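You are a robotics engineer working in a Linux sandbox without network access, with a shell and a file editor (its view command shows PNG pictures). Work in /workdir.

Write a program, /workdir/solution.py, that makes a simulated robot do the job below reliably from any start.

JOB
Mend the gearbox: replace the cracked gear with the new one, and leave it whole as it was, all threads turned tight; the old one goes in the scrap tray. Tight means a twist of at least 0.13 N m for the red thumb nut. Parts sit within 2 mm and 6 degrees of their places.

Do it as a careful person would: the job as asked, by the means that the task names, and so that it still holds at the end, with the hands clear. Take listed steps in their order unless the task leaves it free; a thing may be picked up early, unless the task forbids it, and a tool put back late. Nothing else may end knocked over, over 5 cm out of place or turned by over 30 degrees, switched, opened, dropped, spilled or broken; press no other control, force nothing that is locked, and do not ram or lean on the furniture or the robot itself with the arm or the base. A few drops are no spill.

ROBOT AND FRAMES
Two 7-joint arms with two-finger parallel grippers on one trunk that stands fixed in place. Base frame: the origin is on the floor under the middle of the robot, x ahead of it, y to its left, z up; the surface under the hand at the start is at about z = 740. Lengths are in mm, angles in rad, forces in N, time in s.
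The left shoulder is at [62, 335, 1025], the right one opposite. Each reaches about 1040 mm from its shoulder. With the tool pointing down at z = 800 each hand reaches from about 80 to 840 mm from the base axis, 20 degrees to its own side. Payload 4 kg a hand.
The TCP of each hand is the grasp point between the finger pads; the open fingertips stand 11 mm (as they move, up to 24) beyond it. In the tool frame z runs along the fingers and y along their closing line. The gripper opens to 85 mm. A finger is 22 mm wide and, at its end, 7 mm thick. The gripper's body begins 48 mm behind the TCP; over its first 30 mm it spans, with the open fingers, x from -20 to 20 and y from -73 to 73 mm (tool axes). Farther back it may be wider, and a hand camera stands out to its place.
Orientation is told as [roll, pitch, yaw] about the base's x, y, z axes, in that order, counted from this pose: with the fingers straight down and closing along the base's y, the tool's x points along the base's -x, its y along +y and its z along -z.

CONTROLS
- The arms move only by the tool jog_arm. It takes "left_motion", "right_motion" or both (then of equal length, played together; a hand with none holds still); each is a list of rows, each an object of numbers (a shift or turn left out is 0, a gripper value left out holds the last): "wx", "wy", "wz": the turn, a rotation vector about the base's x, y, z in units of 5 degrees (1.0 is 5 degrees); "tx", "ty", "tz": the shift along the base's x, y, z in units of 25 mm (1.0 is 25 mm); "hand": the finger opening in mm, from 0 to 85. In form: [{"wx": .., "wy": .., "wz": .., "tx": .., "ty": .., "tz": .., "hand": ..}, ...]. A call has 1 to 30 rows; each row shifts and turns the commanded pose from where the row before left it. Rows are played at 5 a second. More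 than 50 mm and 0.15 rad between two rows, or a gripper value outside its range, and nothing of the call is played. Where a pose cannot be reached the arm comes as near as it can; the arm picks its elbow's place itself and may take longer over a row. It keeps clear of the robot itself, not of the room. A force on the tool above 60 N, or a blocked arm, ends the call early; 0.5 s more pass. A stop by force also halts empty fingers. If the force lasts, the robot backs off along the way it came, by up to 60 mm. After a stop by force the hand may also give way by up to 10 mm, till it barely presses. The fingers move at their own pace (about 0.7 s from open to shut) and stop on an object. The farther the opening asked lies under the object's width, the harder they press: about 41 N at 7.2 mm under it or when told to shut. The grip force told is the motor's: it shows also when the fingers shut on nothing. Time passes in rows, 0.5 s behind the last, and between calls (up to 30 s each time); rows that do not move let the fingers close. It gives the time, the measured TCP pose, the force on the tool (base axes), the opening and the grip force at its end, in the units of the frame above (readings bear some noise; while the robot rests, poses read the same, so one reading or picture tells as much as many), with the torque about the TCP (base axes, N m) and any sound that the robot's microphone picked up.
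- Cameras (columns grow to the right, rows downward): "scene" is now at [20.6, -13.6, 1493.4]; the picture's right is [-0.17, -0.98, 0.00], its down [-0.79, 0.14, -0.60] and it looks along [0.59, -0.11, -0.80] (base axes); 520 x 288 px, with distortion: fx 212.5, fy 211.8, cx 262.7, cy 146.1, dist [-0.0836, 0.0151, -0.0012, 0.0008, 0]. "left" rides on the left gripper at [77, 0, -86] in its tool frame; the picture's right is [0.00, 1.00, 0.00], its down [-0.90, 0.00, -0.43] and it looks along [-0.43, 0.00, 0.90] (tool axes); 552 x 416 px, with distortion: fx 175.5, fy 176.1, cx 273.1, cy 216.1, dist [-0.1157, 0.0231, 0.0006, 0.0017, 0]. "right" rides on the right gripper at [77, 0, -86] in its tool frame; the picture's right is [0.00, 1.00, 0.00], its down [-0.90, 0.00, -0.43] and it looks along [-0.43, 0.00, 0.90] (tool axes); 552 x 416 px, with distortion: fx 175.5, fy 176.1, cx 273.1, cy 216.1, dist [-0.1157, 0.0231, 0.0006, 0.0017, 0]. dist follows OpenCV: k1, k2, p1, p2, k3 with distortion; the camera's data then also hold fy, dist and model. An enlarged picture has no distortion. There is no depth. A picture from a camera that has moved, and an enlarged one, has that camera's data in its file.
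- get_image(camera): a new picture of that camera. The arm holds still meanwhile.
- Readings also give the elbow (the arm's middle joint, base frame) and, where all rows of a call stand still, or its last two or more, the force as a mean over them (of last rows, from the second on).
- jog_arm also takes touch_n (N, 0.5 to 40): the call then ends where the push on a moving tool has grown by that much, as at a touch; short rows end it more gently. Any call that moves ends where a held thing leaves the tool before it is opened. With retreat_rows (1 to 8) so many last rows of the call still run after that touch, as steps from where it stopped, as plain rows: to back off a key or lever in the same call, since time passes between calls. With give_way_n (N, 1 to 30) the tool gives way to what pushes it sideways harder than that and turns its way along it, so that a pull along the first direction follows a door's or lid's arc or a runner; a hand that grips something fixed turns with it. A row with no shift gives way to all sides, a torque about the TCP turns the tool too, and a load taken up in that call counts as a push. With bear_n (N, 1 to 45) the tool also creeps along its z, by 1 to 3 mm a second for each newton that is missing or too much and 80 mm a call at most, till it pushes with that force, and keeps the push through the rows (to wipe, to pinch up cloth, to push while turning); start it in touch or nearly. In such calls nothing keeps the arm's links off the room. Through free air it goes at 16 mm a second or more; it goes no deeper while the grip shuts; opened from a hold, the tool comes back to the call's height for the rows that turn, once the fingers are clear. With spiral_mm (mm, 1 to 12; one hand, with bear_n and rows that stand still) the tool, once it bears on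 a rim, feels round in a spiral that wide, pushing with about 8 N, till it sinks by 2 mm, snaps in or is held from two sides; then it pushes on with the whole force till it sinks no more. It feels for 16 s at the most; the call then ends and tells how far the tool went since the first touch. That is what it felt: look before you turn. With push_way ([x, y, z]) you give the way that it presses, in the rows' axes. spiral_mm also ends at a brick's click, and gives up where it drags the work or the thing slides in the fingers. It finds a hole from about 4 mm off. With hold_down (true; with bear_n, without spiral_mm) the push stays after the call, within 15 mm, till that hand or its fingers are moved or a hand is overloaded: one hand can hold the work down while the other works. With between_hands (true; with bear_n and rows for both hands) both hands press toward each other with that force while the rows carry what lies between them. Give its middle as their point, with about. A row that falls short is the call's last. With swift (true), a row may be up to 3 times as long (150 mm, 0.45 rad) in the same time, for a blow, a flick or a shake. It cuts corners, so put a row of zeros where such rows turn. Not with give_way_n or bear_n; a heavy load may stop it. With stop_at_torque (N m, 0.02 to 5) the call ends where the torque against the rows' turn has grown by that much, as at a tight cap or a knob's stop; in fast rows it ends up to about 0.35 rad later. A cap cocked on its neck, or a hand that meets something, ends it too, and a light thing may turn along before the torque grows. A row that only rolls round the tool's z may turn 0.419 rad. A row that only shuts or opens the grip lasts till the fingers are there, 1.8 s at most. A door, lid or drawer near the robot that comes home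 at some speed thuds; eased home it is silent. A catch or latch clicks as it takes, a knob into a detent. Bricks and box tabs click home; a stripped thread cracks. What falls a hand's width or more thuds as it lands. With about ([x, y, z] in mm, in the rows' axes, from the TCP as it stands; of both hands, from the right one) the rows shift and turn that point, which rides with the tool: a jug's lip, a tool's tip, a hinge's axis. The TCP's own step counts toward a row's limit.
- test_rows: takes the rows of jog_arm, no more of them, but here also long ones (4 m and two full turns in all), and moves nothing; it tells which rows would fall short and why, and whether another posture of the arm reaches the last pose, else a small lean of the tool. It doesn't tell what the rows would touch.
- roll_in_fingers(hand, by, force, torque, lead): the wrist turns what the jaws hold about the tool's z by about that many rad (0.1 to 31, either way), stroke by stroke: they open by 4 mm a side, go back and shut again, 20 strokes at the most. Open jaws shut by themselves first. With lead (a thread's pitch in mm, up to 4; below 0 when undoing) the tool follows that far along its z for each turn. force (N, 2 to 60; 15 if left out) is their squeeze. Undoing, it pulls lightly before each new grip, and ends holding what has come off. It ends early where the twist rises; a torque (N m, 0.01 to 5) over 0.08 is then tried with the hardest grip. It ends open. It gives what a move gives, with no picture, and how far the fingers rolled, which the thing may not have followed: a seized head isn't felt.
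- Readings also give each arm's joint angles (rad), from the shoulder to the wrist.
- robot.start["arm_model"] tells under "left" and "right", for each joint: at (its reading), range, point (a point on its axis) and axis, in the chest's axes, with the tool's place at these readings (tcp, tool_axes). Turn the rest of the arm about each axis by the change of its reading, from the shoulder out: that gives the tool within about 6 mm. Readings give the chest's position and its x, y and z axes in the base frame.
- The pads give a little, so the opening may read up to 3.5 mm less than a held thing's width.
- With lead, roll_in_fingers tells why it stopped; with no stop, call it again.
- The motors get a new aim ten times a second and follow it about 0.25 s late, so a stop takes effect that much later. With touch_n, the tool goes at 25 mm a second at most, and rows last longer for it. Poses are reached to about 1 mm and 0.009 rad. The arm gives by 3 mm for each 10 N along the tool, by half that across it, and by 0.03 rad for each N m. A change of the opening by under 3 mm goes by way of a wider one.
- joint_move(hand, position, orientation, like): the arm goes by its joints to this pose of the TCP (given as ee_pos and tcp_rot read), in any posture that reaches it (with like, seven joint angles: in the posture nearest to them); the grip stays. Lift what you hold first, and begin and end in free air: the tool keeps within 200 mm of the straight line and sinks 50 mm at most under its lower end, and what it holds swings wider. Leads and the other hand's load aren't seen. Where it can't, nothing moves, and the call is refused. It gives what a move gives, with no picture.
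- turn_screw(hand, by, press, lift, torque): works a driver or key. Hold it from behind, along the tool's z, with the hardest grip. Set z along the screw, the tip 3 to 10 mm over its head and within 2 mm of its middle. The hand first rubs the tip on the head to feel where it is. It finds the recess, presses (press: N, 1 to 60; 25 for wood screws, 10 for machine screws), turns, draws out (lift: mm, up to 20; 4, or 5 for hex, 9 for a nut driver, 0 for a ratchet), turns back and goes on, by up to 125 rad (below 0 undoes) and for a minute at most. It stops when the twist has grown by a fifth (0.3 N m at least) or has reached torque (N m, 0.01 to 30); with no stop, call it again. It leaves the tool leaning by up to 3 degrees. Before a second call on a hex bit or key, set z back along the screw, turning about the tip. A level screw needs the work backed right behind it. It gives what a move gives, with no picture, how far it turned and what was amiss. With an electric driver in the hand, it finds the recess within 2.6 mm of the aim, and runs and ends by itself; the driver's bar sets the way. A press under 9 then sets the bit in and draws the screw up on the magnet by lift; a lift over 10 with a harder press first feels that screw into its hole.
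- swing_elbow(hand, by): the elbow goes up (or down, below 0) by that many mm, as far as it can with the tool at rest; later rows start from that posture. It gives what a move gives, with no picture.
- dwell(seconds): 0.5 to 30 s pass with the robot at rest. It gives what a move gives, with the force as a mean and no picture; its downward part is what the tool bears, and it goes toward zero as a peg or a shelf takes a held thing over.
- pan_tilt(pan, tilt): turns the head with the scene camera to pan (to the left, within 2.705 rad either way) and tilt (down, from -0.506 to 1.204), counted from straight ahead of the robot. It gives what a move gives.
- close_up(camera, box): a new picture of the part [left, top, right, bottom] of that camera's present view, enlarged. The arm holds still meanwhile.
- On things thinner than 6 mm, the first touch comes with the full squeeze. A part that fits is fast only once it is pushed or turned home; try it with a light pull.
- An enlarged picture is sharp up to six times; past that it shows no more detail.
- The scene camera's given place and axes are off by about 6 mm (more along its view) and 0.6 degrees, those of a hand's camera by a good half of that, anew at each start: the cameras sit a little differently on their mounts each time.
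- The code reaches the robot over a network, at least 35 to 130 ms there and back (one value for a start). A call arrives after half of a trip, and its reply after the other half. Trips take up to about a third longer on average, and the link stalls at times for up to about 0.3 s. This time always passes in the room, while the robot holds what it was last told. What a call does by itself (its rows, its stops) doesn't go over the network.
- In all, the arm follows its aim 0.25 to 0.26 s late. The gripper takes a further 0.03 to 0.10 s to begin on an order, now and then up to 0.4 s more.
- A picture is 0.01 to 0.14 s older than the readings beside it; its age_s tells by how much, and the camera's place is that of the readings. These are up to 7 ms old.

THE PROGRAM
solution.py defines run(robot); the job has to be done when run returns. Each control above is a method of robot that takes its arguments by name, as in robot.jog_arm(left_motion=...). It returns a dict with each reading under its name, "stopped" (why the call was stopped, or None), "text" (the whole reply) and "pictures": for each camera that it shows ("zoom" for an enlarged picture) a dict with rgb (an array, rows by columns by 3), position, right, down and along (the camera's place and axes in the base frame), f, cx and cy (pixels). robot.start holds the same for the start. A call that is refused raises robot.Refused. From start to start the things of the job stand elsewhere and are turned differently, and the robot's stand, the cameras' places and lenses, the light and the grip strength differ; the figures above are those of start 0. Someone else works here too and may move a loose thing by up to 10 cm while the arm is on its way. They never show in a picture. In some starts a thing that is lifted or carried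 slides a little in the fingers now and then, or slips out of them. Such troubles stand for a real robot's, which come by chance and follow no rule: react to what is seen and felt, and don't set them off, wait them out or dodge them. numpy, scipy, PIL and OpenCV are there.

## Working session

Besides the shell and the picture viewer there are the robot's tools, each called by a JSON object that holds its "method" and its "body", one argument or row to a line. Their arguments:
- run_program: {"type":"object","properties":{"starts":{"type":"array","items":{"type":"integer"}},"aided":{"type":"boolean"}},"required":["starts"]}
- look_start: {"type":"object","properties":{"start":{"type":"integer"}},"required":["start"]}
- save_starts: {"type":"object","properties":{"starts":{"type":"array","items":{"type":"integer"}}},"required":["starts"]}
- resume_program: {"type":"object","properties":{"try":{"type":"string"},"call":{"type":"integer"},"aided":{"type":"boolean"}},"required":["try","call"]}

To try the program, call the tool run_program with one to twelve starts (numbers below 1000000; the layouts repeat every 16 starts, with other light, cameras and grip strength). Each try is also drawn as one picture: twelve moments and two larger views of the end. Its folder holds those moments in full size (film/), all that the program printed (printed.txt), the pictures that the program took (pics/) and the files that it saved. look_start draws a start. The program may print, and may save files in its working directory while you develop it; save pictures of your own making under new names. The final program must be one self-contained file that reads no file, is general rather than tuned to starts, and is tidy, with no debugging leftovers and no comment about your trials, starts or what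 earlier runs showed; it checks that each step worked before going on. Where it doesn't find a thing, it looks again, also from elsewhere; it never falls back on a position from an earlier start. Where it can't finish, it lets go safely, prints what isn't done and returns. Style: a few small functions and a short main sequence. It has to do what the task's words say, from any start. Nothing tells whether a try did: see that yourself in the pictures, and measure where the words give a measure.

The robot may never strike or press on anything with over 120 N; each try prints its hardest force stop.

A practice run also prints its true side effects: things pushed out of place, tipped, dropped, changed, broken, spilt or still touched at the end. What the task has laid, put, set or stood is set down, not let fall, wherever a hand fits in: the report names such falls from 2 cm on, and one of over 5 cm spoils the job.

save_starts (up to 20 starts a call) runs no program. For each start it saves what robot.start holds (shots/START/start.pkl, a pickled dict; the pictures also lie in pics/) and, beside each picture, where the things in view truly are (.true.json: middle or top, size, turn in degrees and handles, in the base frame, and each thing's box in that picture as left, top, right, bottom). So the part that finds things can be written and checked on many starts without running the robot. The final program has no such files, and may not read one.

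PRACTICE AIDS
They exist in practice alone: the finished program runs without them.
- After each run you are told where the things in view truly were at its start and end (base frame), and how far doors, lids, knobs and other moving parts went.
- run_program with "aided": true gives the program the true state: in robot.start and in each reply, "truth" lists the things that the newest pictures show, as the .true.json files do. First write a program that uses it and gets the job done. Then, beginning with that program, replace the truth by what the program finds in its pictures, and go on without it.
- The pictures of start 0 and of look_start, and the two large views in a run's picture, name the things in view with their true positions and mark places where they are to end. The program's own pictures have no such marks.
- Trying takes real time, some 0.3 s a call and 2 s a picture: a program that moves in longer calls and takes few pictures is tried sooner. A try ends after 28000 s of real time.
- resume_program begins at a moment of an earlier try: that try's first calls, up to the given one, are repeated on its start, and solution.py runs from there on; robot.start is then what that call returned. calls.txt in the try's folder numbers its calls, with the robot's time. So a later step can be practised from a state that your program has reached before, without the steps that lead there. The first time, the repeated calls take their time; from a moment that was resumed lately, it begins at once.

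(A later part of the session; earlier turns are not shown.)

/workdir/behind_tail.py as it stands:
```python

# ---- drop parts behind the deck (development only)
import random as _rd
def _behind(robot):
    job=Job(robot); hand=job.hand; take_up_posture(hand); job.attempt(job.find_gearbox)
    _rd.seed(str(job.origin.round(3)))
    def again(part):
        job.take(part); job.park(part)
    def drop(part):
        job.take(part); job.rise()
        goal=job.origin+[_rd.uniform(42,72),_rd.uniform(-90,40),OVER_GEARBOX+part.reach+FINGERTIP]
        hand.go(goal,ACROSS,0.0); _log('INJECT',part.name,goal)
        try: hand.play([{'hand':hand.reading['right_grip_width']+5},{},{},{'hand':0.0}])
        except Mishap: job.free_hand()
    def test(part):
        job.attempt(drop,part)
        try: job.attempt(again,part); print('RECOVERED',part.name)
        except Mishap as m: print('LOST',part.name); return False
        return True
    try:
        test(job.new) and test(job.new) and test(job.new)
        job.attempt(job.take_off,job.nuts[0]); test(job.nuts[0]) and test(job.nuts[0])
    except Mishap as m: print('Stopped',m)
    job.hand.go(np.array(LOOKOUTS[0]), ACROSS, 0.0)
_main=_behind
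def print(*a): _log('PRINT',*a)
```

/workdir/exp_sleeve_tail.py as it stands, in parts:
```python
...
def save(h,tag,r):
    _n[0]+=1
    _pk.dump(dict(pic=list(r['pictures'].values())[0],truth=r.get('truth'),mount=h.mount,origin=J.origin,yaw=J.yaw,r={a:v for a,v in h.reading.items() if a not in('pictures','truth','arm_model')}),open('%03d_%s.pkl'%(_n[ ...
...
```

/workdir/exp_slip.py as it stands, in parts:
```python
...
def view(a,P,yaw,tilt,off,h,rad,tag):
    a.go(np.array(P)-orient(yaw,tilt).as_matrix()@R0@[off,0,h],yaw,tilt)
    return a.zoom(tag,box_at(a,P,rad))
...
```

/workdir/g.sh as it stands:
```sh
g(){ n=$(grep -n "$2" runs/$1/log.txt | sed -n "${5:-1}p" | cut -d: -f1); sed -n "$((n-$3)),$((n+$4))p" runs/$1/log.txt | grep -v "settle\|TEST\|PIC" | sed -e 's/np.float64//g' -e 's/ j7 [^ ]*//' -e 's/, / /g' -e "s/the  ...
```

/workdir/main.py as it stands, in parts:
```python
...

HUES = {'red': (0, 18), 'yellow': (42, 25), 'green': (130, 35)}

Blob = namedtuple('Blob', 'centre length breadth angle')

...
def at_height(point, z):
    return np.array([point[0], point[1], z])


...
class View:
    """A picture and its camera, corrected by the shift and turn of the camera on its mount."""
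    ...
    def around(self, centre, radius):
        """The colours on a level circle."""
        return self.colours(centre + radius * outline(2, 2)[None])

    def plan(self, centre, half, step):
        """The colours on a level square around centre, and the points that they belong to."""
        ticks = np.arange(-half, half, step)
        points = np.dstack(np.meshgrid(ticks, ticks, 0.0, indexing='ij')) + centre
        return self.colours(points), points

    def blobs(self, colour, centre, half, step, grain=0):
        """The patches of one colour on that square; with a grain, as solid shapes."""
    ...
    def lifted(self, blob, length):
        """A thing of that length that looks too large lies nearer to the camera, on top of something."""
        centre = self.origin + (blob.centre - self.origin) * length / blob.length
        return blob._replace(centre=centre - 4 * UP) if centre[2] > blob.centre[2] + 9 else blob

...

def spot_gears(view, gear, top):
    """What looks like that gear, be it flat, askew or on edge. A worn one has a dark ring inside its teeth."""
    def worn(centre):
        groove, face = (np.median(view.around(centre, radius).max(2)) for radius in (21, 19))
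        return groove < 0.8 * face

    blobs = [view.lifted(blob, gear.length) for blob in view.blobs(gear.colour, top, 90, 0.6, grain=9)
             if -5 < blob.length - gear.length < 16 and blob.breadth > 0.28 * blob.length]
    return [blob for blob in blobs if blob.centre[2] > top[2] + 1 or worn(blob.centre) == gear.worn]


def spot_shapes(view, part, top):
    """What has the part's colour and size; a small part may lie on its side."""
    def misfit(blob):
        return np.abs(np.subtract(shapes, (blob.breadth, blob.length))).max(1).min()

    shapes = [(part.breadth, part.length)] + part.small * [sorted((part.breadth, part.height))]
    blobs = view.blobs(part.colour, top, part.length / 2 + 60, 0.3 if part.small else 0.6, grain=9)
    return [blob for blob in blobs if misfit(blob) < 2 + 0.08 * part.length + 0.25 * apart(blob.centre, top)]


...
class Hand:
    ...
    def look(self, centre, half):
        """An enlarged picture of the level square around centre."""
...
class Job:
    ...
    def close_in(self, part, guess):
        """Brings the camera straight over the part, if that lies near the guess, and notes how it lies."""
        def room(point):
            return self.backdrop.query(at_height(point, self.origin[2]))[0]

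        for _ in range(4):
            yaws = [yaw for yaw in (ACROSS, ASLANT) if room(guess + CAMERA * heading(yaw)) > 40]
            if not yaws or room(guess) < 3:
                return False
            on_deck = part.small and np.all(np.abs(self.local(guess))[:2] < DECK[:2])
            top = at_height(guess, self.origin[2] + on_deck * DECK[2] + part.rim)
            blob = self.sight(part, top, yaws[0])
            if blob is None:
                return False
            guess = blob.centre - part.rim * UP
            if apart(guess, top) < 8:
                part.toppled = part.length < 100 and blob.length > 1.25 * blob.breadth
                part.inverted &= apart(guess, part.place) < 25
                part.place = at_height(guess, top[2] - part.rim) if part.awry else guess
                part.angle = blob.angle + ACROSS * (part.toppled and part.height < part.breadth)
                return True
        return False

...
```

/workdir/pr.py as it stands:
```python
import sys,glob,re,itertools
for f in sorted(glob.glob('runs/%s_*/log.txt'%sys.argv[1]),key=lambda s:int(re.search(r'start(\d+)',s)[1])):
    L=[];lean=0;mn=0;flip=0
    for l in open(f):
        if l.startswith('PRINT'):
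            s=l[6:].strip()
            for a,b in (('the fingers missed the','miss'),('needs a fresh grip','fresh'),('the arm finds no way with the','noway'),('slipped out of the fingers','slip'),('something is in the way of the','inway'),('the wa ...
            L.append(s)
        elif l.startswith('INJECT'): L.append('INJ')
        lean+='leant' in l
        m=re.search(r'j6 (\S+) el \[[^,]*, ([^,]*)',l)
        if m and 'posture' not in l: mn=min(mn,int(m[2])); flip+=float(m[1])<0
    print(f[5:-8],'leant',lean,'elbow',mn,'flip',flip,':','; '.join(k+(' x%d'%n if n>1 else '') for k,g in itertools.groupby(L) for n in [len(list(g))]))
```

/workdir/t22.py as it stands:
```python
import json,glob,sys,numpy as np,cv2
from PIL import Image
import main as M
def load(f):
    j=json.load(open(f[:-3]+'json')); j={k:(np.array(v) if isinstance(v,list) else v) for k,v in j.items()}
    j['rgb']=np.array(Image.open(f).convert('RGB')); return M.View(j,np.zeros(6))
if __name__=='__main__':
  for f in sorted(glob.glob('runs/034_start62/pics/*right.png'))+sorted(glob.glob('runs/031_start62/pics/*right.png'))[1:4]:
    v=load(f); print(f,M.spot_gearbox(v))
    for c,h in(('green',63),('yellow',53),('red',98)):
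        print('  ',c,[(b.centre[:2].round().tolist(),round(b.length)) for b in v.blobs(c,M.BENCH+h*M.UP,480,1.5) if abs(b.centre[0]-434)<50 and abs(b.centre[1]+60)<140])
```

View /workdir/c75.png

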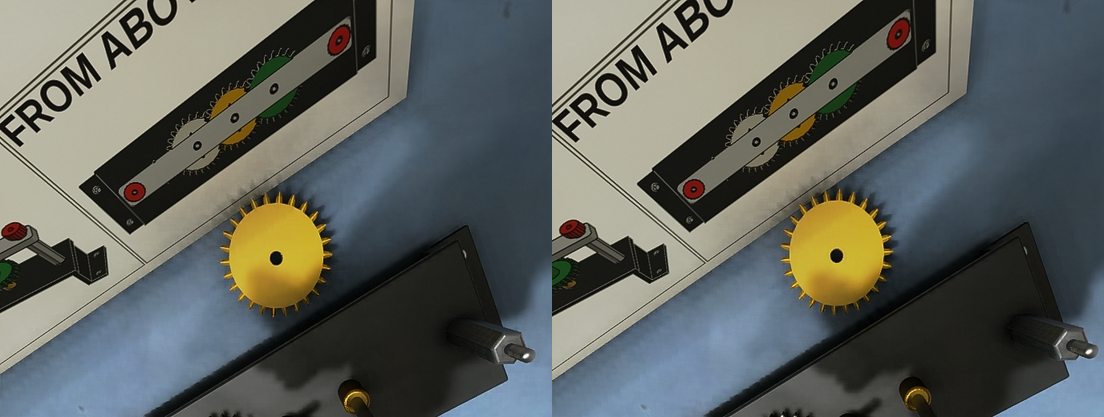

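```bash
cd /workdir && cat > t30.py <<'EOF'
from t27 import *
from PIL import ImageDraw
L=[]
for f in sorted(glob.glob('runs/0[2-4]*/*sight-look.pkl')):
    if not any(k in f for k in('_new','_cracked','flip')): continue
    d=pickle.load(open(f,'rb'))
    if 'mount' not in d: continue
    v=View(d['pic'],d['mount']); top=at_height(v.origin,748)
    for b in v.blobs('yellow',top,90,0.6,grain=9):
        if -5<b.length-55<16 and b.breadth>0.28*b.length and v.lifted(b,55).centre[2]<749:
            p=v.around(b.centre,12).sum(2)[0]; tex=np.abs(np.diff(p)).mean()/p.mean()
            g,fa=(np.median(v.around(b.centre,r).max(2)) for r in(21,19))
            L.append((tex,g/fa,b.breadth/b.length,np.clip(v.plan(b.centre,32,0.5)[0],0,255).astype(np.uint8),f))
L.sort(key=lambda x:x[0]); pickle.dump(L,open('gearfeat.pkl','wb')); print(len(L))
print(np.histogram([x[0] for x in L],[0,.005,.01,.015,.02,.025,.03,.04,.05,.07,.1,1]))
sel=[x for x in L if x[0]<0.06]; sel=[sel[int(i)] for i in np.linspace(0,len(sel)-1,min(len(sel),112))]
W=Image.new('RGB',(14*128,8*128))
for n,x in enumerate(sel):
    im=Image.fromarray(x[3]); ImageDraw.Draw(im).text((1,1),'%.3f %.2f %.2f'%x[:3],fill='white'); W.paste(im,((n%14)*128,(n//14)*128))
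W.save('gf.png')
EOF
python3 t30.py
```

```text
1112
(array([  4,  15, 115,  53,  25,   3,   0,   4,  14,  68, 811]), array([0.   , 0.005, 0.01 , 0.015, 0.02 , 0.025, 0.03 , 0.04 , 0.05 ,
       0.07 , 0.1  , 1.   ]))
```

View /workdir/gf.png

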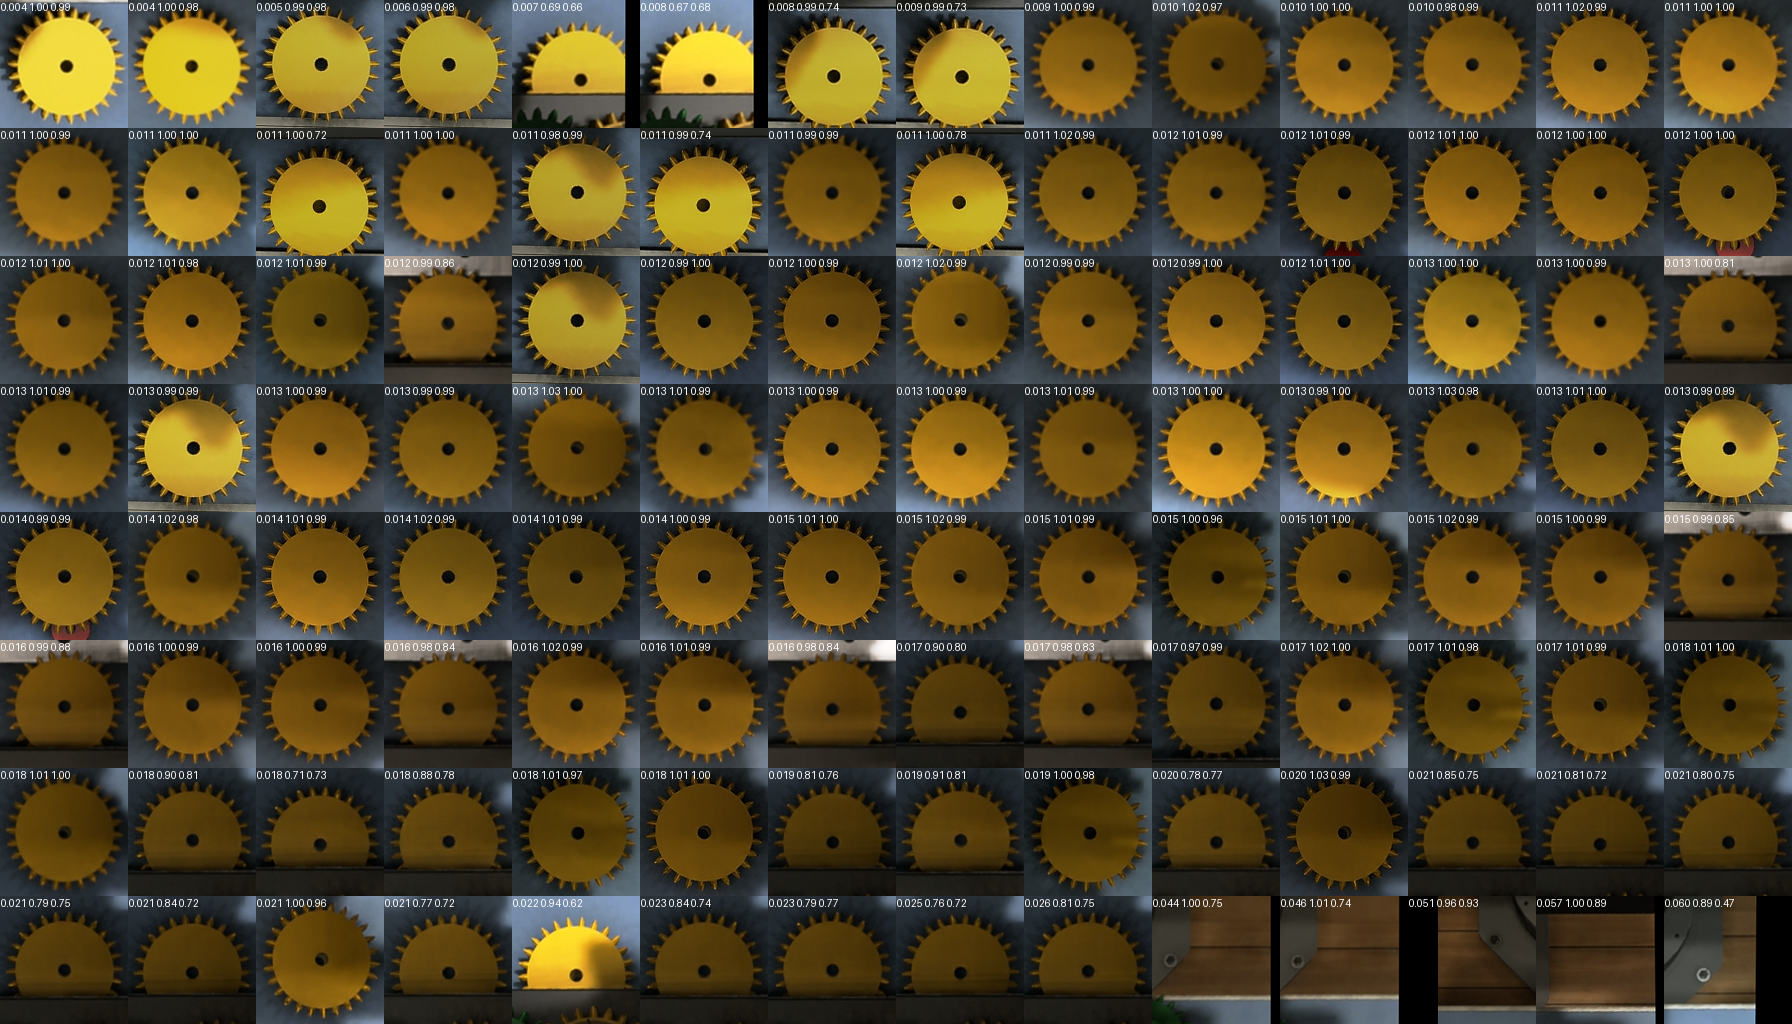

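```bash
cd /workdir && python3 - <<'EOF'
s=open('main.py').read()
a=s.index('def spot_gears('); b=s.index('def spot_shapes')
s=s[:a]+'''def spot_gears(view, gear, top):
    """What may be that gear, be it flat, askew or on edge."""
    def face_up(blob):
        pinion = view.around(blob.centre, 12).sum(2)
        level = blob.centre[2] < top[2] + 1 and blob.length <= OBLONG * blob.breadth
        return level and np.abs(np.diff(pinion)).mean() > 0.04 * pinion.mean()

    def worn(blob):
        """The old gear has a dark ring inside its teeth, but only on its upper face."""
        groove, face = (np.median(view.around(blob.centre, radius).max(2)) for radius in (21, 19))
        return groove < 0.8 * face

    blobs = [view.lifted(blob, gear.length) for blob in view.blobs(gear.colour, top, 90, 0.6, grain=9)
             if -5 < blob.length - gear.length < 16 and blob.breadth > 0.28 * blob.length]
    return [blob for blob in blobs if not face_up(blob) or worn(blob) == gear.worn]


'''+s[b:]
def rep(a,b):
    global s
    assert s.count(a)==1,a
    s=s.replace(a,b)
rep("blob.length > 1.25 * blob.breadth","blob.length > OBLONG * blob.breadth")
rep("""'green': (130, 35)}
""","""'green': (130, 35)}
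OBLONG = 1.25                   # a round part that looks more oblong than this is not lying flat
""")
open('main.py','w').write(s)
EOF
python3 - <<'EOF'
import pickle,numpy as np
from PIL import Image,ImageDraw
L=pickle.load(open('/workdir/gearfeat.pkl','rb')); sel=[x for x in L if x[0]>0.04 and x[2]>0.8][:28]
W=Image.new('RGB',(14*128,2*128))
for n,x in enumerate(sel):
    im=Image.fromarray(x[3]); ImageDraw.Draw(im).text((1,1),'%.3f %.2f %.2f'%x[:3],fill='white'); W.paste(im,((n%14)*128,(n//14)*128))
W.save('/workdir/gf.png')
EOF
cat main.py dev_tail.py res_tail.py > solution.py
```

```text
(no output)
```

{"method": "resume_program", "body": {
  "try": "041_start75",
  "call": 268
}}

```text
start 75: the program ran to its end; ended at 736 s after 130 calls; force stops 0; side effects: none; picture: runs/044_start75/film.png
truly, at the start (base frame, mm): white gear middle [434.0, -26.0, 799.0], turned -90.0 degrees; new gear middle [273.0, -76.0, 749.0], turned -135.0 degrees; green gear middle [434.0, -102.0, 808.0], turned -90.0 degrees; bridge bar middle [434.0, -60.0, 826.0], turned -90.0 degrees; red thumb nut middle [434.0, 42.0, 836.0], turned -90.0 degrees; red thumb nut middle [434.0, -162.0, 836.0], turned -90.0 degrees; cracked gear middle [434.0, -64.0, 794.0], turned -90.0 degrees; scrap tray top [383.0, -305.0, 744.0], turned 44.0 degrees; motor pinion middle [434.0, 12.0, 781.0], turned to 0.0 degrees (shut 0.0, open 360.0); gearbox leaflet middle [634.0, 22.0, 873.0], turned -91.0 degrees; scrap tray middle [383.0, -305.0, 754.0], turned 44.0 degrees; black plug middle [400.0, 367.0, 745.0], turned -90.0 degrees
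truly, at the end (base frame, mm): white gear middle [434.0, -26.0, 799.0], turned -90.0 degrees; new gear middle [273.0, -76.0, 749.0], turned -135.0 degrees; green gear middle [274.0, 121.0, 753.0], turned -90.0 degrees; brass sleeve middle [295.0, 59.0, 749.0], turned -90.0 degrees; bridge bar middle [343.0, -44.0, 744.0], turned -90.0 degrees; red thumb nut middle [335.0, 151.0, 746.0], turned -78.0 degrees; red thumb nut middle [293.0, 1.0, 746.0], turned -78.0 degrees; cracked gear middle [384.0, -305.0, 753.0], turned 165.0 degrees; scrap tray top [383.0, -305.0, 744.0], turned 44.0 degrees; motor pinion middle [434.0, 12.0, 781.0], turned to 0.0 degrees (shut 0.0, open 360.0); gearbox leaflet middle [634.0, 22.0, 873.0], turned -91.0 degrees; black plug middle [400.0, 457.0, 745.0], turned -90.0 degrees; motor stand middle [549.0, 447.0, 806.0], turned -90.0 degrees; black plug middle [400.0, 367.0, 745.0], turned -90.0 degrees; black lead middle [291.0, 412.0, 743.0]; blue plug middle [400.0, 527.0, 745.0], turned -90.0 degrees
truly, parts that move: motor pinion turns from 0 (shut) to 360 (open) degrees: 0 at the start, 0 to 0 on the way, 0 at the end
the fingers missed the cracked gear
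the cracked gear needs a fresh grip
something is in the way of the cracked gear
the fingers missed the cracked gear
the fingers missed the cracked gear
the cracked gear needs a fresh grip
SCRAPPED
```

View /workdir/gf.png

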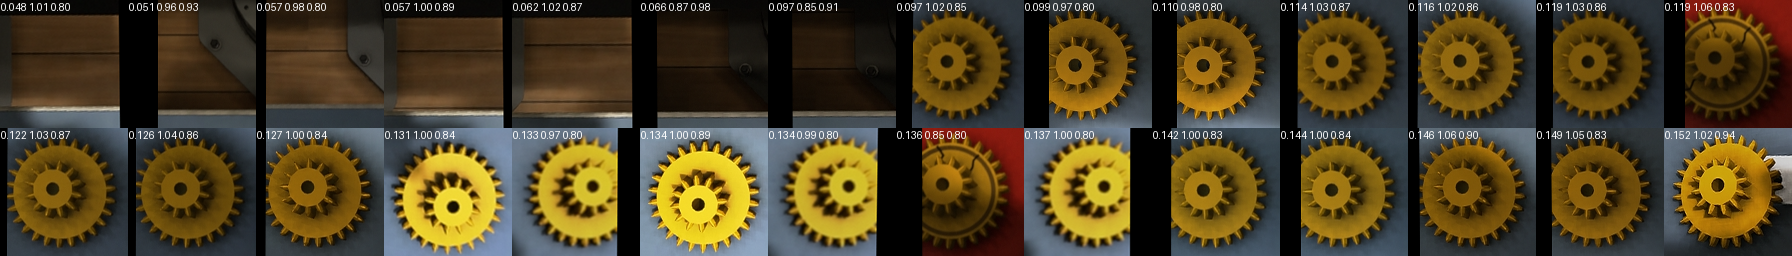

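```bash
cd /workdir && grep -v "PIC\|TEST\|settle\|sight\|survey\|scrap tray" runs/044_start75/log.txt | sed -e 's/np.float64//g' -e 's/ j7.* el [^]]*]//' -e 's/, / /g' -e "s/lies on the row.*//" -e 's/ Mz [^ ]*//' -e 's/_res>//' -e 's/scrap:cracked>take>//' -e 's/free_hand>//' -e 's/stopped in row . (right hand): //' | grep "#\|PRINT\|lower\|grip" | cut -c1-150; cat main.py dev_tail.py behind_tail.py > solution.py
```

```text
  # close_in ('cracked gear' True [509.6 -101.3 764.4] (0.055) False)
  # choose ('cracked gear' [-42.0 -75.0 25.0] [0.06 -0.12] 'crowd' (0.0))
9 grasp>grip 505.8 [501.1 -23.6 888.9] [0.002 -0.002 1.569] F [-0.16 -0.13 0.3] w 41.7 0.0 
11 grasp>lower>go 514.5 [504.0 -101.1 831.8] [0.0 -0.117 0.054] F [0.6 -0.9 -0.8] w 41.7 0.0 
12 grasp>lower>go 516.7 [507.2 -101.4 797.3] [-0.006 -0.122 0.056] F [0.2 0.3 -0.1] w 41.7 0.1 
18 grasp>grip 523.4 [507.8 -100.8 800.2] [0.0 -0.115 0.054] F [-0.13 0.01 0.01] w 0.2 27.1 
PRINT the fingers missed the cracked gear
19 grip 525.0 [507.7 -100.7 800.2] [0.0 -0.115 0.054] F [-0.04 -0.19 -0.13] w 25.9 0.2 
  # close_in ('cracked gear' True [508.2 -102.1 739.9] (0.349) False)
  # choose ('cracked gear' [-42.0 -74.0 0.0] [-0.04 -0.42] 'crowd' (9.8))
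27 grasp>grip 536.2 [441.3 -63.2 892.0] [0.0 0.003 2.602] F [-0.06 -0.05 0.0] w 68.3 0.0 
29 grasp>lower>go 546.3 [486.6 -102.0 800.3] [0.003 -0.422 -0.042] F [0.1 0.1 -0.4] w 68.3 0.0 
30 grasp>lower>go 548.7 [500.6 -101.7 766.7] [0.006 -0.422 -0.051] F [-0.4 -0.2 0.4] w 68.3 0.0 
32 grasp>grip 551.3 [500.4 -101.8 767.5] [-0.003 -0.415 -0.04] F [-0.02 -0.17 0.07] w 55.5 47.2 
PRINT the cracked gear needs a fresh grip
  # choose ('cracked gear' [60.0 150.0 0.0] [1.5 -0.42] 'crowd' (0.0))
37 park>set_down>lower>go 564.7 [285.9 -7.8 779.4] [0.002 -0.417 1.501] F [0.0 -0.5 0.7] w 55.5 47.5 ["stopped in row 24 (right hand): touch 
PRINT something is in the way of the cracked gear
  # choose ('cracked gear' [60.0 200.0 0.0] [1.5 -0.42] 'crowd' (0.0))
42 park>set_down>lower>go 576.0 [232.2 -6.7 779.5] [-0.005 -0.422 1.498] F [1.6 0.0 -0.3] w 55.5 46.9 
43 park>set_down>lower>go 577.8 [234.6 -5.9 767.6] [0.009 -0.421 1.499] F [0.2 -0.2 0.9] w 55.5 47.4 ["touch 
44 park>set_down>grip 579.2 [234.5 -6.0 767.6] [0.009 -0.421 1.499] F [-0.04 0.08 -0.03] w 68.4 0.0 
47 grip 584.9 [233.8 -6.2 889.9] [-0.003 -0.002 1.499] F [0.1 0.11 -0.03] w 76.6 0.1 
  # close_in ('cracked gear' True [235.2 1.0 739.9] (2.29) False)
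  # choose ('cracked gear' [61.0 199.0 0.0] [3.86 -0.6] 'crowd' (0.0))
53 grasp>grip 591.6 [234.7 75.8 888.6] [0.0 0.002 1.576] F [0.05 -0.14 0.03] w 68.6 0.0 
55 grasp>lower>go 601.4 [255.6 21.1 796.5] [0.003 -0.599 -2.426] F [-0.3 -0.9 -0.3] w 68.6 0.0 
56 grasp>lower>go 603.7 [245.9 7.7 767.2] [-0.007 -0.602 -2.421] F [-0.5 -0.7 1.0] w 68.6 0.0 ["touch 
58 grasp>grip 606.5 [243.2 8.3 767.5] [0.002 -0.6 -2.426] F [0.05 -0.1 0.07] w 0.0 37.5 
PRINT the fingers missed the cracked gear
59 grip 607.9 [243.2 8.3 766.4] [0.002 -0.6 -2.426] F [-0.06 -0.09 -0.05] w 26.0 0.1 
  # close_in ('cracked gear' True [255.0 48.9 739.9] (1.46) False)
  # choose ('cracked gear' [108.0 179.0 0.0] [1.66 -0.3] 'crowd' (0.0))
69 grasp>grip 622.6 [259.4 128.7 888.8] [0.0 0.002 1.571] F [-0.33 0.06 0.06] w 40.6 0.0 
71 grasp>lower>go 631.5 [251.8 32.1 804.4] [0.0 -0.298 1.66] F [0.8 -0.1 0.4] w 40.6 0.1 
72 grasp>lower>go 633.7 [256.2 43.1 782.3] [0.0 -0.299 1.651] F [-0.6 -1.1 1.4] w 40.6 0.5 ["touch 
74 grasp>grip 636.6 [256.2 40.8 784.0] [0.0 -0.3 1.659] F [-0.12 -0.15 0.66] w 0.2 32.3 ['the held thing left the tool; the commanded pose is now the 
PRINT the fingers missed the cracked gear
75 grip 638.0 [256.2 40.8 783.9] [0.0 -0.3 1.659] F [0.03 -0.16 0.29] w 25.9 0.1 
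  # close_in ('cracked gear' True [255.4 50.0 739.9] (2.554) False)
  # choose ('cracked gear' [110.0 179.0 0.0] [3.93 -0.6] 'crowd' (8.3))
83 grasp>grip 649.2 [257.6 124.7 891.7] [-0.002 0.0 1.573] F [0.19 0.05 -0.07] w 68.4 0.0 
85 grasp>lower>go 658.8 [277.6 73.3 798.2] [0.003 -0.6 -2.36] F [0.4 0.4 0.8] w 68.4 0.2 
86 grasp>lower>go 661.2 [263.7 58.8 766.2] [-0.004 -0.604 -2.349] F [1.2 -0.5 0.5] w 68.4 0.0 
91 grasp>grip 666.9 [263.1 57.9 767.5] [-0.004 -0.602 -2.349] F [0.03 -0.11 0.22] w 55.6 47.1 
PRINT the cracked gear needs a fresh grip
  # choose ('cracked gear' [60.0 200.0 0.0] [2.4 1.4] 'crowd' (0.0))
96 park>set_down>lower>go 682.6 [221.9 11.8 795.3] [0.011 1.4 2.405] F [-0.3 0.7 0.3] w 55.6 47.4 
97 park>set_down>lower>go 684.6 [220.6 12.3 782.1] [0.011 1.398 2.405] F [0.5 0.0 -0.3] w 55.6 47.1 ["right hand out of reach approached as far as the
98 park>set_down>grip 686.0 [220.6 12.3 782.1] [0.011 1.398 2.405] F [0.02 -0.26 -0.08] w 68.6 0.0 
101 grip 693.0 [221.8 12.3 891.1] [0.0 0.004 2.412] F [0.24 0.12 -0.12] w 77.3 0.0 
  # close_in ('cracked gear' True [209.5 24.5 739.9] (3.142) False)
  # choose ('cracked gear' [84.0 225.0 0.0] [1.57 0.0] 'crowd' (0.0))
109 grasp>grip 702.1 [209.5 100.4 890.1] [0.005 -0.004 1.573] F [0.05 0.08 0.1] w 41.2 0.1 
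111 grasp>lower>go 710.0 [210.6 29.0 812.5] [-0.001 0.002 1.573] F [0.0 0.8 0.1] w 41.2 0.2 
112 grasp>lower>go 712.4 [210.7 22.9 773.4] [-0.001 0.002 1.573] F [0.1 0.2 -1.0] w 41.2 0.0 
118 grasp>grip 719.0 [209.0 23.9 773.5] [0.005 -0.003 1.563] F [0.0 0.0 0.18] w 27.0 48.0 
  # choose ('cracked gear' [-245.0 51.0 4.0] [1.57 0.0] 'crowd' (0.0))
122 scrap:cracked>set_down>lower>go 726.0 [382.3 -303.6 790.9] [-0.002 -0.002 1.573] F [1.0 -0.2 0.4] w 27.0 47.6 
123 scrap:cracked>set_down>lower>go 728.2 [383.5 -305.8 774.5] [0.0 -0.002 1.573] F [0.8 -0.5 0.4] w 27.0 47.4 ["touch 
124 scrap:cracked>set_down>grip 729.6 [383.4 -305.8 774.5] [0.0 -0.002 1.573] F [-0.03 0.32 -0.04] w 41.5 0.1 
  # close_in ('cracked gear' True [383.8 -304.8 739.9] (1.676) False)
PRINT SCRAPPED
```

{"method": "run_program", "body": {
  "starts": [0,1,2,4,11,15],
  "aided": true
}}

```text
start 0: the program ran to its end; ended at 875 s after 481 calls; force stops 0; side effects: none; picture: runs/045_start0/film.png
truly, at the start (base frame, mm): white gear middle [584.0, -26.0, 799.0], turned -90.0 degrees; new gear middle [476.0, -207.0, 749.0], turned 113.0 degrees; green gear middle [584.0, -103.0, 808.0], turned -90.0 degrees; bridge bar middle [584.0, -60.0, 826.0], turned -90.0 degrees; red thumb nut middle [584.0, 42.0, 836.0], turned -90.0 degrees; red thumb nut middle [584.0, -162.0, 836.0], turned -90.0 degrees; cracked gear middle [584.0, -64.0, 794.0], turned -90.0 degrees; scrap tray top [609.0, -295.0, 744.0], turned -94.0 degrees; scrap tray middle [609.0, -295.0, 754.0], turned -94.0 degrees; motor pinion middle [584.0, 12.0, 781.0], turned to 0.0 degrees (shut 0.0, open 360.0)
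truly, at the end (base frame, mm): white gear middle [584.0, -26.0, 799.0], turned -90.0 degrees; new gear middle [444.0, -60.0, 749.0], turned 32.0 degrees; green gear middle [584.0, -103.0, 808.0], turned -90.0 degrees; bridge bar middle [584.0, -60.0, 826.0], turned -90.0 degrees; red thumb nut middle [584.0, 42.0, 836.0], turned -90.0 degrees; red thumb nut middle [444.0, -166.0, 746.0], turned 64.0 degrees; cracked gear middle [584.0, -64.0, 794.0], turned -89.0 degrees; scrap tray top [609.0, -295.0, 744.0], turned -94.0 degrees; motor pinion middle [584.0, 12.0, 781.0], turned to 0.0 degrees (shut 0.0, open 360.0); black lead middle [442.0, 412.0, 743.0]; blue lead middle [442.0, 572.0, 743.0]; black plug middle [550.0, 457.0, 745.0], turned -90.0 degrees; black plug middle [550.0, 367.0, 745.0], turned -90.0 degrees; blue plug middle [550.0, 527.0, 745.0], turned -90.0 degrees; scrap tray middle [609.0, -295.0, 754.0], turned -94.0 degrees
truly, parts that move: motor pinion turns from 0 (shut) to 360 (open) degrees: 0 at the start, 0 to 0 on the way, 0 at the end

start 1: the program ran to its end; ended at 1206 s after 676 calls; force stops 0; side effects: none; picture: runs/045_start1/film.png
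truly, at the start (base frame, mm): white gear middle [484.0, -76.0, 799.0], turned -90.0 degrees; new gear middle [351.0, -194.0, 749.0], turned 71.0 degrees; green gear middle [484.0, -152.0, 808.0], turned -90.0 degrees; bridge bar middle [484.0, -110.0, 826.0], turned -90.0 degrees; red thumb nut middle [484.0, -8.0, 836.0], turned -90.0 degrees; red thumb nut middle [484.0, -212.0, 836.0], turned -90.0 degrees; cracked gear middle [484.0, -114.0, 794.0], turned -90.0 degrees; scrap tray top [433.0, -376.0, 744.0], turned -65.0 degrees; motor pinion middle [484.0, -38.0, 781.0], turned to 0.0 degrees (shut 0.0, open 360.0); scrap tray middle [433.0, -376.0, 754.0], turned -65.0 degrees; black plug middle [450.0, 317.0, 745.0], turned -90.0 degrees; gearbox leaflet middle [724.0, -53.0, 873.0], turned -70.0 degrees; black lead middle [341.0, 362.0, 743.0]
truly, at the end (base frame, mm): white gear middle [484.0, -76.0, 799.0], turned -91.0 degrees; new gear middle [344.0, -110.0, 749.0], turned -141.0 degrees; green gear middle [484.0, -152.0, 808.0], turned -90.0 degrees; bridge bar middle [484.0, -110.0, 826.0], turned -90.0 degrees; red thumb nut middle [484.0, -8.0, 836.0], turned -90.0 degrees; red thumb nut middle [344.0, -34.0, 746.0], turned -57.0 degrees; cracked gear middle [484.0, -114.0, 794.0], turned -90.0 degrees; scrap tray top [433.0, -376.0, 744.0], turned -65.0 degrees; motor pinion middle [484.0, -38.0, 781.0], turned to 0.0 degrees (shut 0.0, open 360.0); gearbox leaflet middle [727.0, -53.0, 873.0], turned -70.0 degrees; black plug middle [450.0, 407.0, 745.0], turned -90.0 degrees; blue plug middle [450.0, 477.0, 745.0], turned -90.0 degrees; black lead middle [341.0, 362.0, 743.0]; blue lead middle [342.0, 522.0, 743.0]; black plug middle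 [450.0, 317.0, 745.0], turned -90.0 degrees; motor stand middle [599.0, 397.0, 806.0], turned -90.0 degrees
truly, parts that move: motor pinion turns from 0 (shut) to 360 (open) degrees: 0 at the start, 0 to 0 on the way, 0 at the end

start 2: the program ran to its end; ended at 919 s after 501 calls; force stops 0; side effects: none; picture: runs/045_start2/film.png
truly, at the start (base frame, mm): white gear middle [484.0, -26.0, 799.0], turned -90.0 degrees; new gear middle [363.0, -300.0, 749.0], turned 60.0 degrees; green gear middle [484.0, -103.0, 808.0], turned -90.0 degrees; bridge bar middle [484.0, -60.0, 826.0], turned -90.0 degrees; red thumb nut middle [484.0, 42.0, 836.0], turned -90.0 degrees; red thumb nut middle [484.0, -162.0, 836.0], turned -90.0 degrees; cracked gear middle [484.0, -64.0, 794.0], turned -90.0 degrees; scrap tray top [509.0, -295.0, 744.0], turned -94.0 degrees; scrap tray middle [509.0, -295.0, 754.0], turned -94.0 degrees; gearbox leaflet middle [638.0, 68.0, 873.0], turned -89.0 degrees; motor pinion middle [484.0, 12.0, 781.0], turned to 0.0 degrees (shut 0.0, open 360.0)
truly, at the end (base frame, mm): white gear middle [484.0, -26.0, 799.0], turned -90.0 degrees; new gear middle [532.0, -43.0, 749.0], turned 68.0 degrees; green gear middle [484.0, -103.0, 808.0], turned -90.0 degrees; bridge bar middle [484.0, -60.0, 826.0], turned -90.0 degrees; red thumb nut middle [484.0, 42.0, 836.0], turned -90.0 degrees; red thumb nut middle [539.0, -147.0, 746.0], turned -54.0 degrees; cracked gear middle [484.0, -64.0, 794.0], turned -90.0 degrees; scrap tray top [509.0, -295.0, 744.0], turned -94.0 degrees; motor pinion middle [484.0, 12.0, 781.0], turned to 0.0 degrees (shut 0.0, open 360.0); gearbox leaflet middle [660.0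, 61.0, 873.0], turned -85.0 degrees; black lead middle [342.0, 412.0, 743.0]; black plug middle [450.0, 457.0, 745.0], turned -90.0 degrees; black plug middle [450.0, 367.0, 745.0], turned -90.0 degrees; scrap tray middle [509.0, -295.0, 754.0], turned -94.0 degrees; blue plug middle [450.0, 527.0, 745.0], turned -90.0 degrees; motor stand middle [599.0, 447.0, 806.0], turned -90.0 degrees
truly, parts that move: motor pinion turns from 0 (shut) to 360 (open) degrees: 0 at the start, 0 to 0 on the way, 0 at the end

start 4: the program ran to its end; ended at 1557 s after 1022 calls; force stops 0; side effects: none; picture: runs/045_start4/film.png
truly, at the start (base frame, mm): white gear middle [484.0, -76.0, 799.0], turned -90.0 degrees; new gear middle [285.0, -353.0, 749.0], turned -80.0 degrees; green gear middle [484.0, -153.0, 808.0], turned -90.0 degrees; bridge bar middle [484.0, -110.0, 826.0], turned -90.0 degrees; red thumb nut middle [484.0, -8.0, 836.0], turned -90.0 degrees; red thumb nut middle [484.0, -212.0, 836.0], turned -90.0 degrees; cracked gear middle [484.0, -114.0, 794.0], turned -90.0 degrees; scrap tray top [359.0, -188.0, 744.0], turned -53.0 degrees; motor pinion middle [484.0, -38.0, 781.0], turned to 0.0 degrees (shut 0.0, open 360.0); scrap tray middle [359.0, -188.0, 754.0], turned -53.0 degrees; gearbox leaflet middle [665.0, -182.0, 873.0], turned -88.0 degrees
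truly, at the end (base frame, mm): white gear middle [484.0, -76.0, 799.0], turned 105.0 degrees; new gear middle [535.0, -101.0, 749.0], turned -131.0 degrees; green gear middle [484.0, -153.0, 808.0], turned -49.0 degrees; bridge bar middle [484.0, -110.0, 826.0], turned -90.0 degrees; red thumb nut middle [484.0, -8.0, 836.0], turned -90.0 degrees; red thumb nut middle [519.0, -174.0, 746.0], turned 134.0 degrees; cracked gear middle [484.0, -115.0, 794.0], turned -178.0 degrees; scrap tray top [359.0, -188.0, 744.0], turned -53.0 degrees; motor pinion middle [484.0, -38.0, 781.0], turned to -425.0 degrees (shut 0.0, open 360.0); scrap tray middle [359.0, -188.0, 754.0], turned -53.0 degrees; gearbox leaflet middle [669.0, -183.0, 873.0], turned -88.0 degrees; black plug middle [450.0, 407.0, 745.0], turned -90.0 degrees; black lead middle [342.0, 362.0, 743.0]; blue plug middle [450.0, 477.0, 745.0], turned -90.0 degrees; blue lead middle [342.0, 522.0, 743.0]; black plug middle [450.0, 317.0, 745.0], turned -90.0 degrees
truly, parts that move: motor pinion turns from 0 (shut) to 360 (open) degrees: 0 at the start, -455.8 to 0 on the way, -425 at the end

start 11: the program ran to its end; ended at 1121 s after 624 calls; force stops 0; side effects: none; picture: runs/045_start11/film.png
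truly, at the start (base frame, mm): white gear middle [434.0, -26.0, 799.0], turned -90.0 degrees; new gear middle [273.0, -76.0, 749.0], turned -135.0 degrees; green gear middle [434.0, -103.0, 808.0], turned -90.0 degrees; bridge bar middle [434.0, -60.0, 826.0], turned -90.0 degrees; red thumb nut middle [434.0, 42.0, 836.0], turned -90.0 degrees; red thumb nut middle [434.0, -162.0, 836.0], turned -90.0 degrees; cracked gear middle [434.0, -64.0, 794.0], turned -90.0 degrees; scrap tray top [383.0, -305.0, 744.0], turned 44.0 degrees; gearbox leaflet middle [634.0, 22.0, 873.0], turned -91.0 degrees; scrap tray middle [383.0, -305.0, 754.0], turned 44.0 degrees; motor pinion middle [434.0, 12.0, 781.0], turned to 0.0 degrees (shut 0.0, open 360.0); black plug middle [400.0, 367.0, 745.0], turned -90.0 degrees; motor stand middle [549.0, 447.0, 806.0], turned -90.0 degrees
truly, at the end (base frame, mm): white gear middle [434.0, -26.0, 799.0], turned -90.0 degrees; new gear middle [303.0, 136.0, 749.0], turned 52.0 degrees; green gear middle [434.0, -103.0, 808.0], turned -90.0 degrees; brass sleeve middle [434.0, -64.0, 812.0], turned -90.0 degrees; bridge bar middle [434.0, -60.0, 826.0], turned -90.0 degrees; red thumb nut middle [434.0, 42.0, 836.0], turned -90.0 degrees; red thumb nut middle [324.0, -105.0, 746.0], turned -112.0 degrees; cracked gear middle [434.0, -64.0, 794.0], turned -90.0 degrees; scrap tray top [383.0, -305.0, 744.0], turned 44.0 degrees; motor pinion middle [434.0, 12.0, 781.0], turned to 0.0 degrees (shut 0.0, open 360.0); gearbox leaflet middle [636.0, 22.0, 873.0], turned -91.0 degrees; black plug middle [400.0, 457.0, 745.0], turned -90.0 degrees; black plug middle [400.0, 367.0, 745.0], turned -90.0 degrees; motor stand middle [549.0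, 447.0, 806.0], turned -90.0 degrees; black lead middle [292.0, 412.0, 743.0]; blue plug middle [400.0, 527.0, 745.0], turned -90.0 degrees
truly, parts that move: motor pinion turns from 0 (shut) to 360 (open) degrees: 0 at the start, 0 to 0 on the way, 0 at the end

start 15: the program ran to its end; ended at 1266 s after 752 calls; force stops 6, the hardest at 60 N; side effects: none; picture: runs/045_start15/film.png
truly, at the start (base frame, mm): white gear middle [484.0, -26.0, 799.0], turned -90.0 degrees; new gear middle [323.0, -130.0, 749.0], turned 141.0 degrees; green gear middle [484.0, -103.0, 808.0], turned -90.0 degrees; bridge bar middle [484.0, -60.0, 826.0], turned -90.0 degrees; red thumb nut middle [484.0, 42.0, 836.0], turned -90.0 degrees; red thumb nut middle [484.0, -162.0, 836.0], turned -90.0 degrees; cracked gear middle [484.0, -64.0, 794.0], turned -90.0 degrees; scrap tray top [509.0, -295.0, 744.0], turned -94.0 degrees; motor pinion middle [484.0, 12.0, 781.0], turned to 0.0 degrees (shut 0.0, open 360.0); scrap tray middle [509.0, -295.0, 754.0], turned -94.0 degrees; gearbox leaflet middle [694.0, 21.0, 873.0], turned -106.0 degrees; black plug middle [450.0, 367.0, 745.0], turned -90.0 degrees
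truly, at the end (base frame, mm): white gear middle [484.0, -26.0, 799.0], turned -79.0 degrees; new gear middle [573.0, -66.0, 755.0], turned 152.0 degrees; green gear middle [484.0, -103.0, 808.0], turned -88.0 degrees; bridge bar middle [484.0, -60.0, 826.0], turned -90.0 degrees; red thumb nut middle [484.0, 42.0, 836.0], turned -81.0 degrees; red thumb nut middle [524.0, -156.0, 746.0], turned -93.0 degrees; cracked gear middle [484.0, -64.0, 794.0], turned -98.0 degrees; scrap tray top [509.0, -295.0, 744.0], turned -94.0 degrees; motor pinion middle [484.0, 12.0, 781.0], turned to -23.7 degrees (shut 0.0, open 360.0); gearbox leaflet middle [705.0, 22.0, 873.0], turned -104.0 degrees; black lead middle [342.0, 412.0, 743.0]; black plug middle [450.0, 457.0, 745.0], turned -90.0 degrees; black plug middle [450.0, 367.0, 745.0], turned -90.0 degrees; blue plug middle [450.0, 527.0, 745.0], turned -90.0 degrees; scrap tray middle [509.0, -295.0, 754.0], turned -94.0 degrees; motor stand middle [599.0, 447.0, 806.0], turned -90.0 degrees
truly, parts that move: motor pinion turns from 0 (shut) to 360 (open) degrees: 0 at the start, -23.7 to 0 on the way, -23.7 at the end
```

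```bash
cd /workdir && ls && cp main.py main_v11.py && cp main.py solution.py && python3 -m py_compile solution.py && wc solution.py && python3 pr.py 045 | head -300
```

```text
__pycache__
all_scene.png
an.py
arm.pkl
base_exp.py
behind_tail.py
build.sh
c75.png
ctx.sh
dev_tail.py
ds.py
e7.py
e8.py
e9.py
ed.py
el.py
ends031.png
exp_deck_tail.py
exp_elbow_tail.py
exp_full.py
exp_nut_tail.py
exp_reach_tail.py
exp_settle_tail.py
exp_sleeve_tail.py
exp_slip.py
f.sh
find_tail.py
flip_tail.py
fp61.png
g.sh
gearfeat.pkl
gf.png
gs.py
inj.py
inj2.py
inj_tail.py
m1.png
m2.png
m3.png
m75.png
main.py
main_v1.py
main_v10.py
main_v2.py
main_v3.py
main_v4.py
main_v5.py
main_v5b.py
main_v6.py
main_v7.py
main_v8.py
main_v9.py
maps.png
mkres.py
mont.py
mounts.pkl
mv.py
ortho.py
p75.png
pics
pl.py
pm.py
pr.py
probe_tail.py
res_tail.py
rk.py
runs
scan_tail.py
shots
sleeves031.png
solution.py
start0
summ.py
survey_tail.py
surveys.pkl
t1.py
t10.py
t11.py
t12.py
t13.py
t14.py
t15.py
t16.py
t17.py
t18.py
t19.py
t2.py
t20.py
t21.py
t22.py
t23.py
t24.py
t25.py
t26.py
t27.py
t28.py
t29.py
t3.py
t30.py
t4.py
t5.py
t6.py
t7.py
t8.py
t9.py
th.py
tl.py
v2.py
v62.png
vis.py
  953  5885 47647 solution.py
045_start0 leant 0 elbow -344 flip 0 : INJ; miss new; new fresh x2; RECOVERED new; INJ; new fresh; RECOVERED new; INJ; miss new; new fresh x2; RECOVERED new; INJ; RECOVERED nut; INJ; nut fresh; inway nut; RECOVERED nut
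045_start1 leant 0 elbow -337 flip 31 : INJ; miss new x7; blocked new; new fresh x2; RECOVERED new; INJ; miss new; new fresh; miss new; new fresh; miss new; new fresh x2; RECOVERED new; INJ; miss new; new fresh x2; RECOVERED new; INJ; RECOVERED nut; INJ; miss nut; RECOVERED nut
045_start2 leant 0 elbow -399 flip 0 : INJ; miss new x12; LOST new; INJ; miss nut; blocked nut x2; miss nut; blocked nut; miss nut x2; blocked nut x3; miss nut x2; LOST nut
045_start4 leant 0 elbow -429 flip 57 : new fresh; INJ; miss new; new fresh x2; RECOVERED new; INJ; new fresh; miss new; new fresh; RECOVERED new; INJ; miss new x7; blocked new x5; LOST new; INJ; nut unseen; miss nut; blocked nut; miss nut x7; nut unseen; miss nut; LOST nut
045_start11 leant 0 elbow -328 flip 17 : INJ; miss new x3; new fresh; inway new x3; new fresh; RECOVERED new; INJ; miss new x3; new fresh; inway new x3; miss new; new fresh; RECOVERED new; INJ; new fresh; RECOVERED new; INJ; miss nut x3; nut fresh x3; RECOVERED nut; INJ; RECOVERED nut
045_start15 leant 0 elbow -350 flip 0 : INJ; miss new x2; new fresh; miss new; new fresh; RECOVERED new; INJ; miss new x4; new unseen; new slip x7; LOST new; INJ; nut fresh; RECOVERED nut; INJ; miss nut x3; blocked nut; miss nut; blocked nut; miss nut x5; blocked nut; LOST nut
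```

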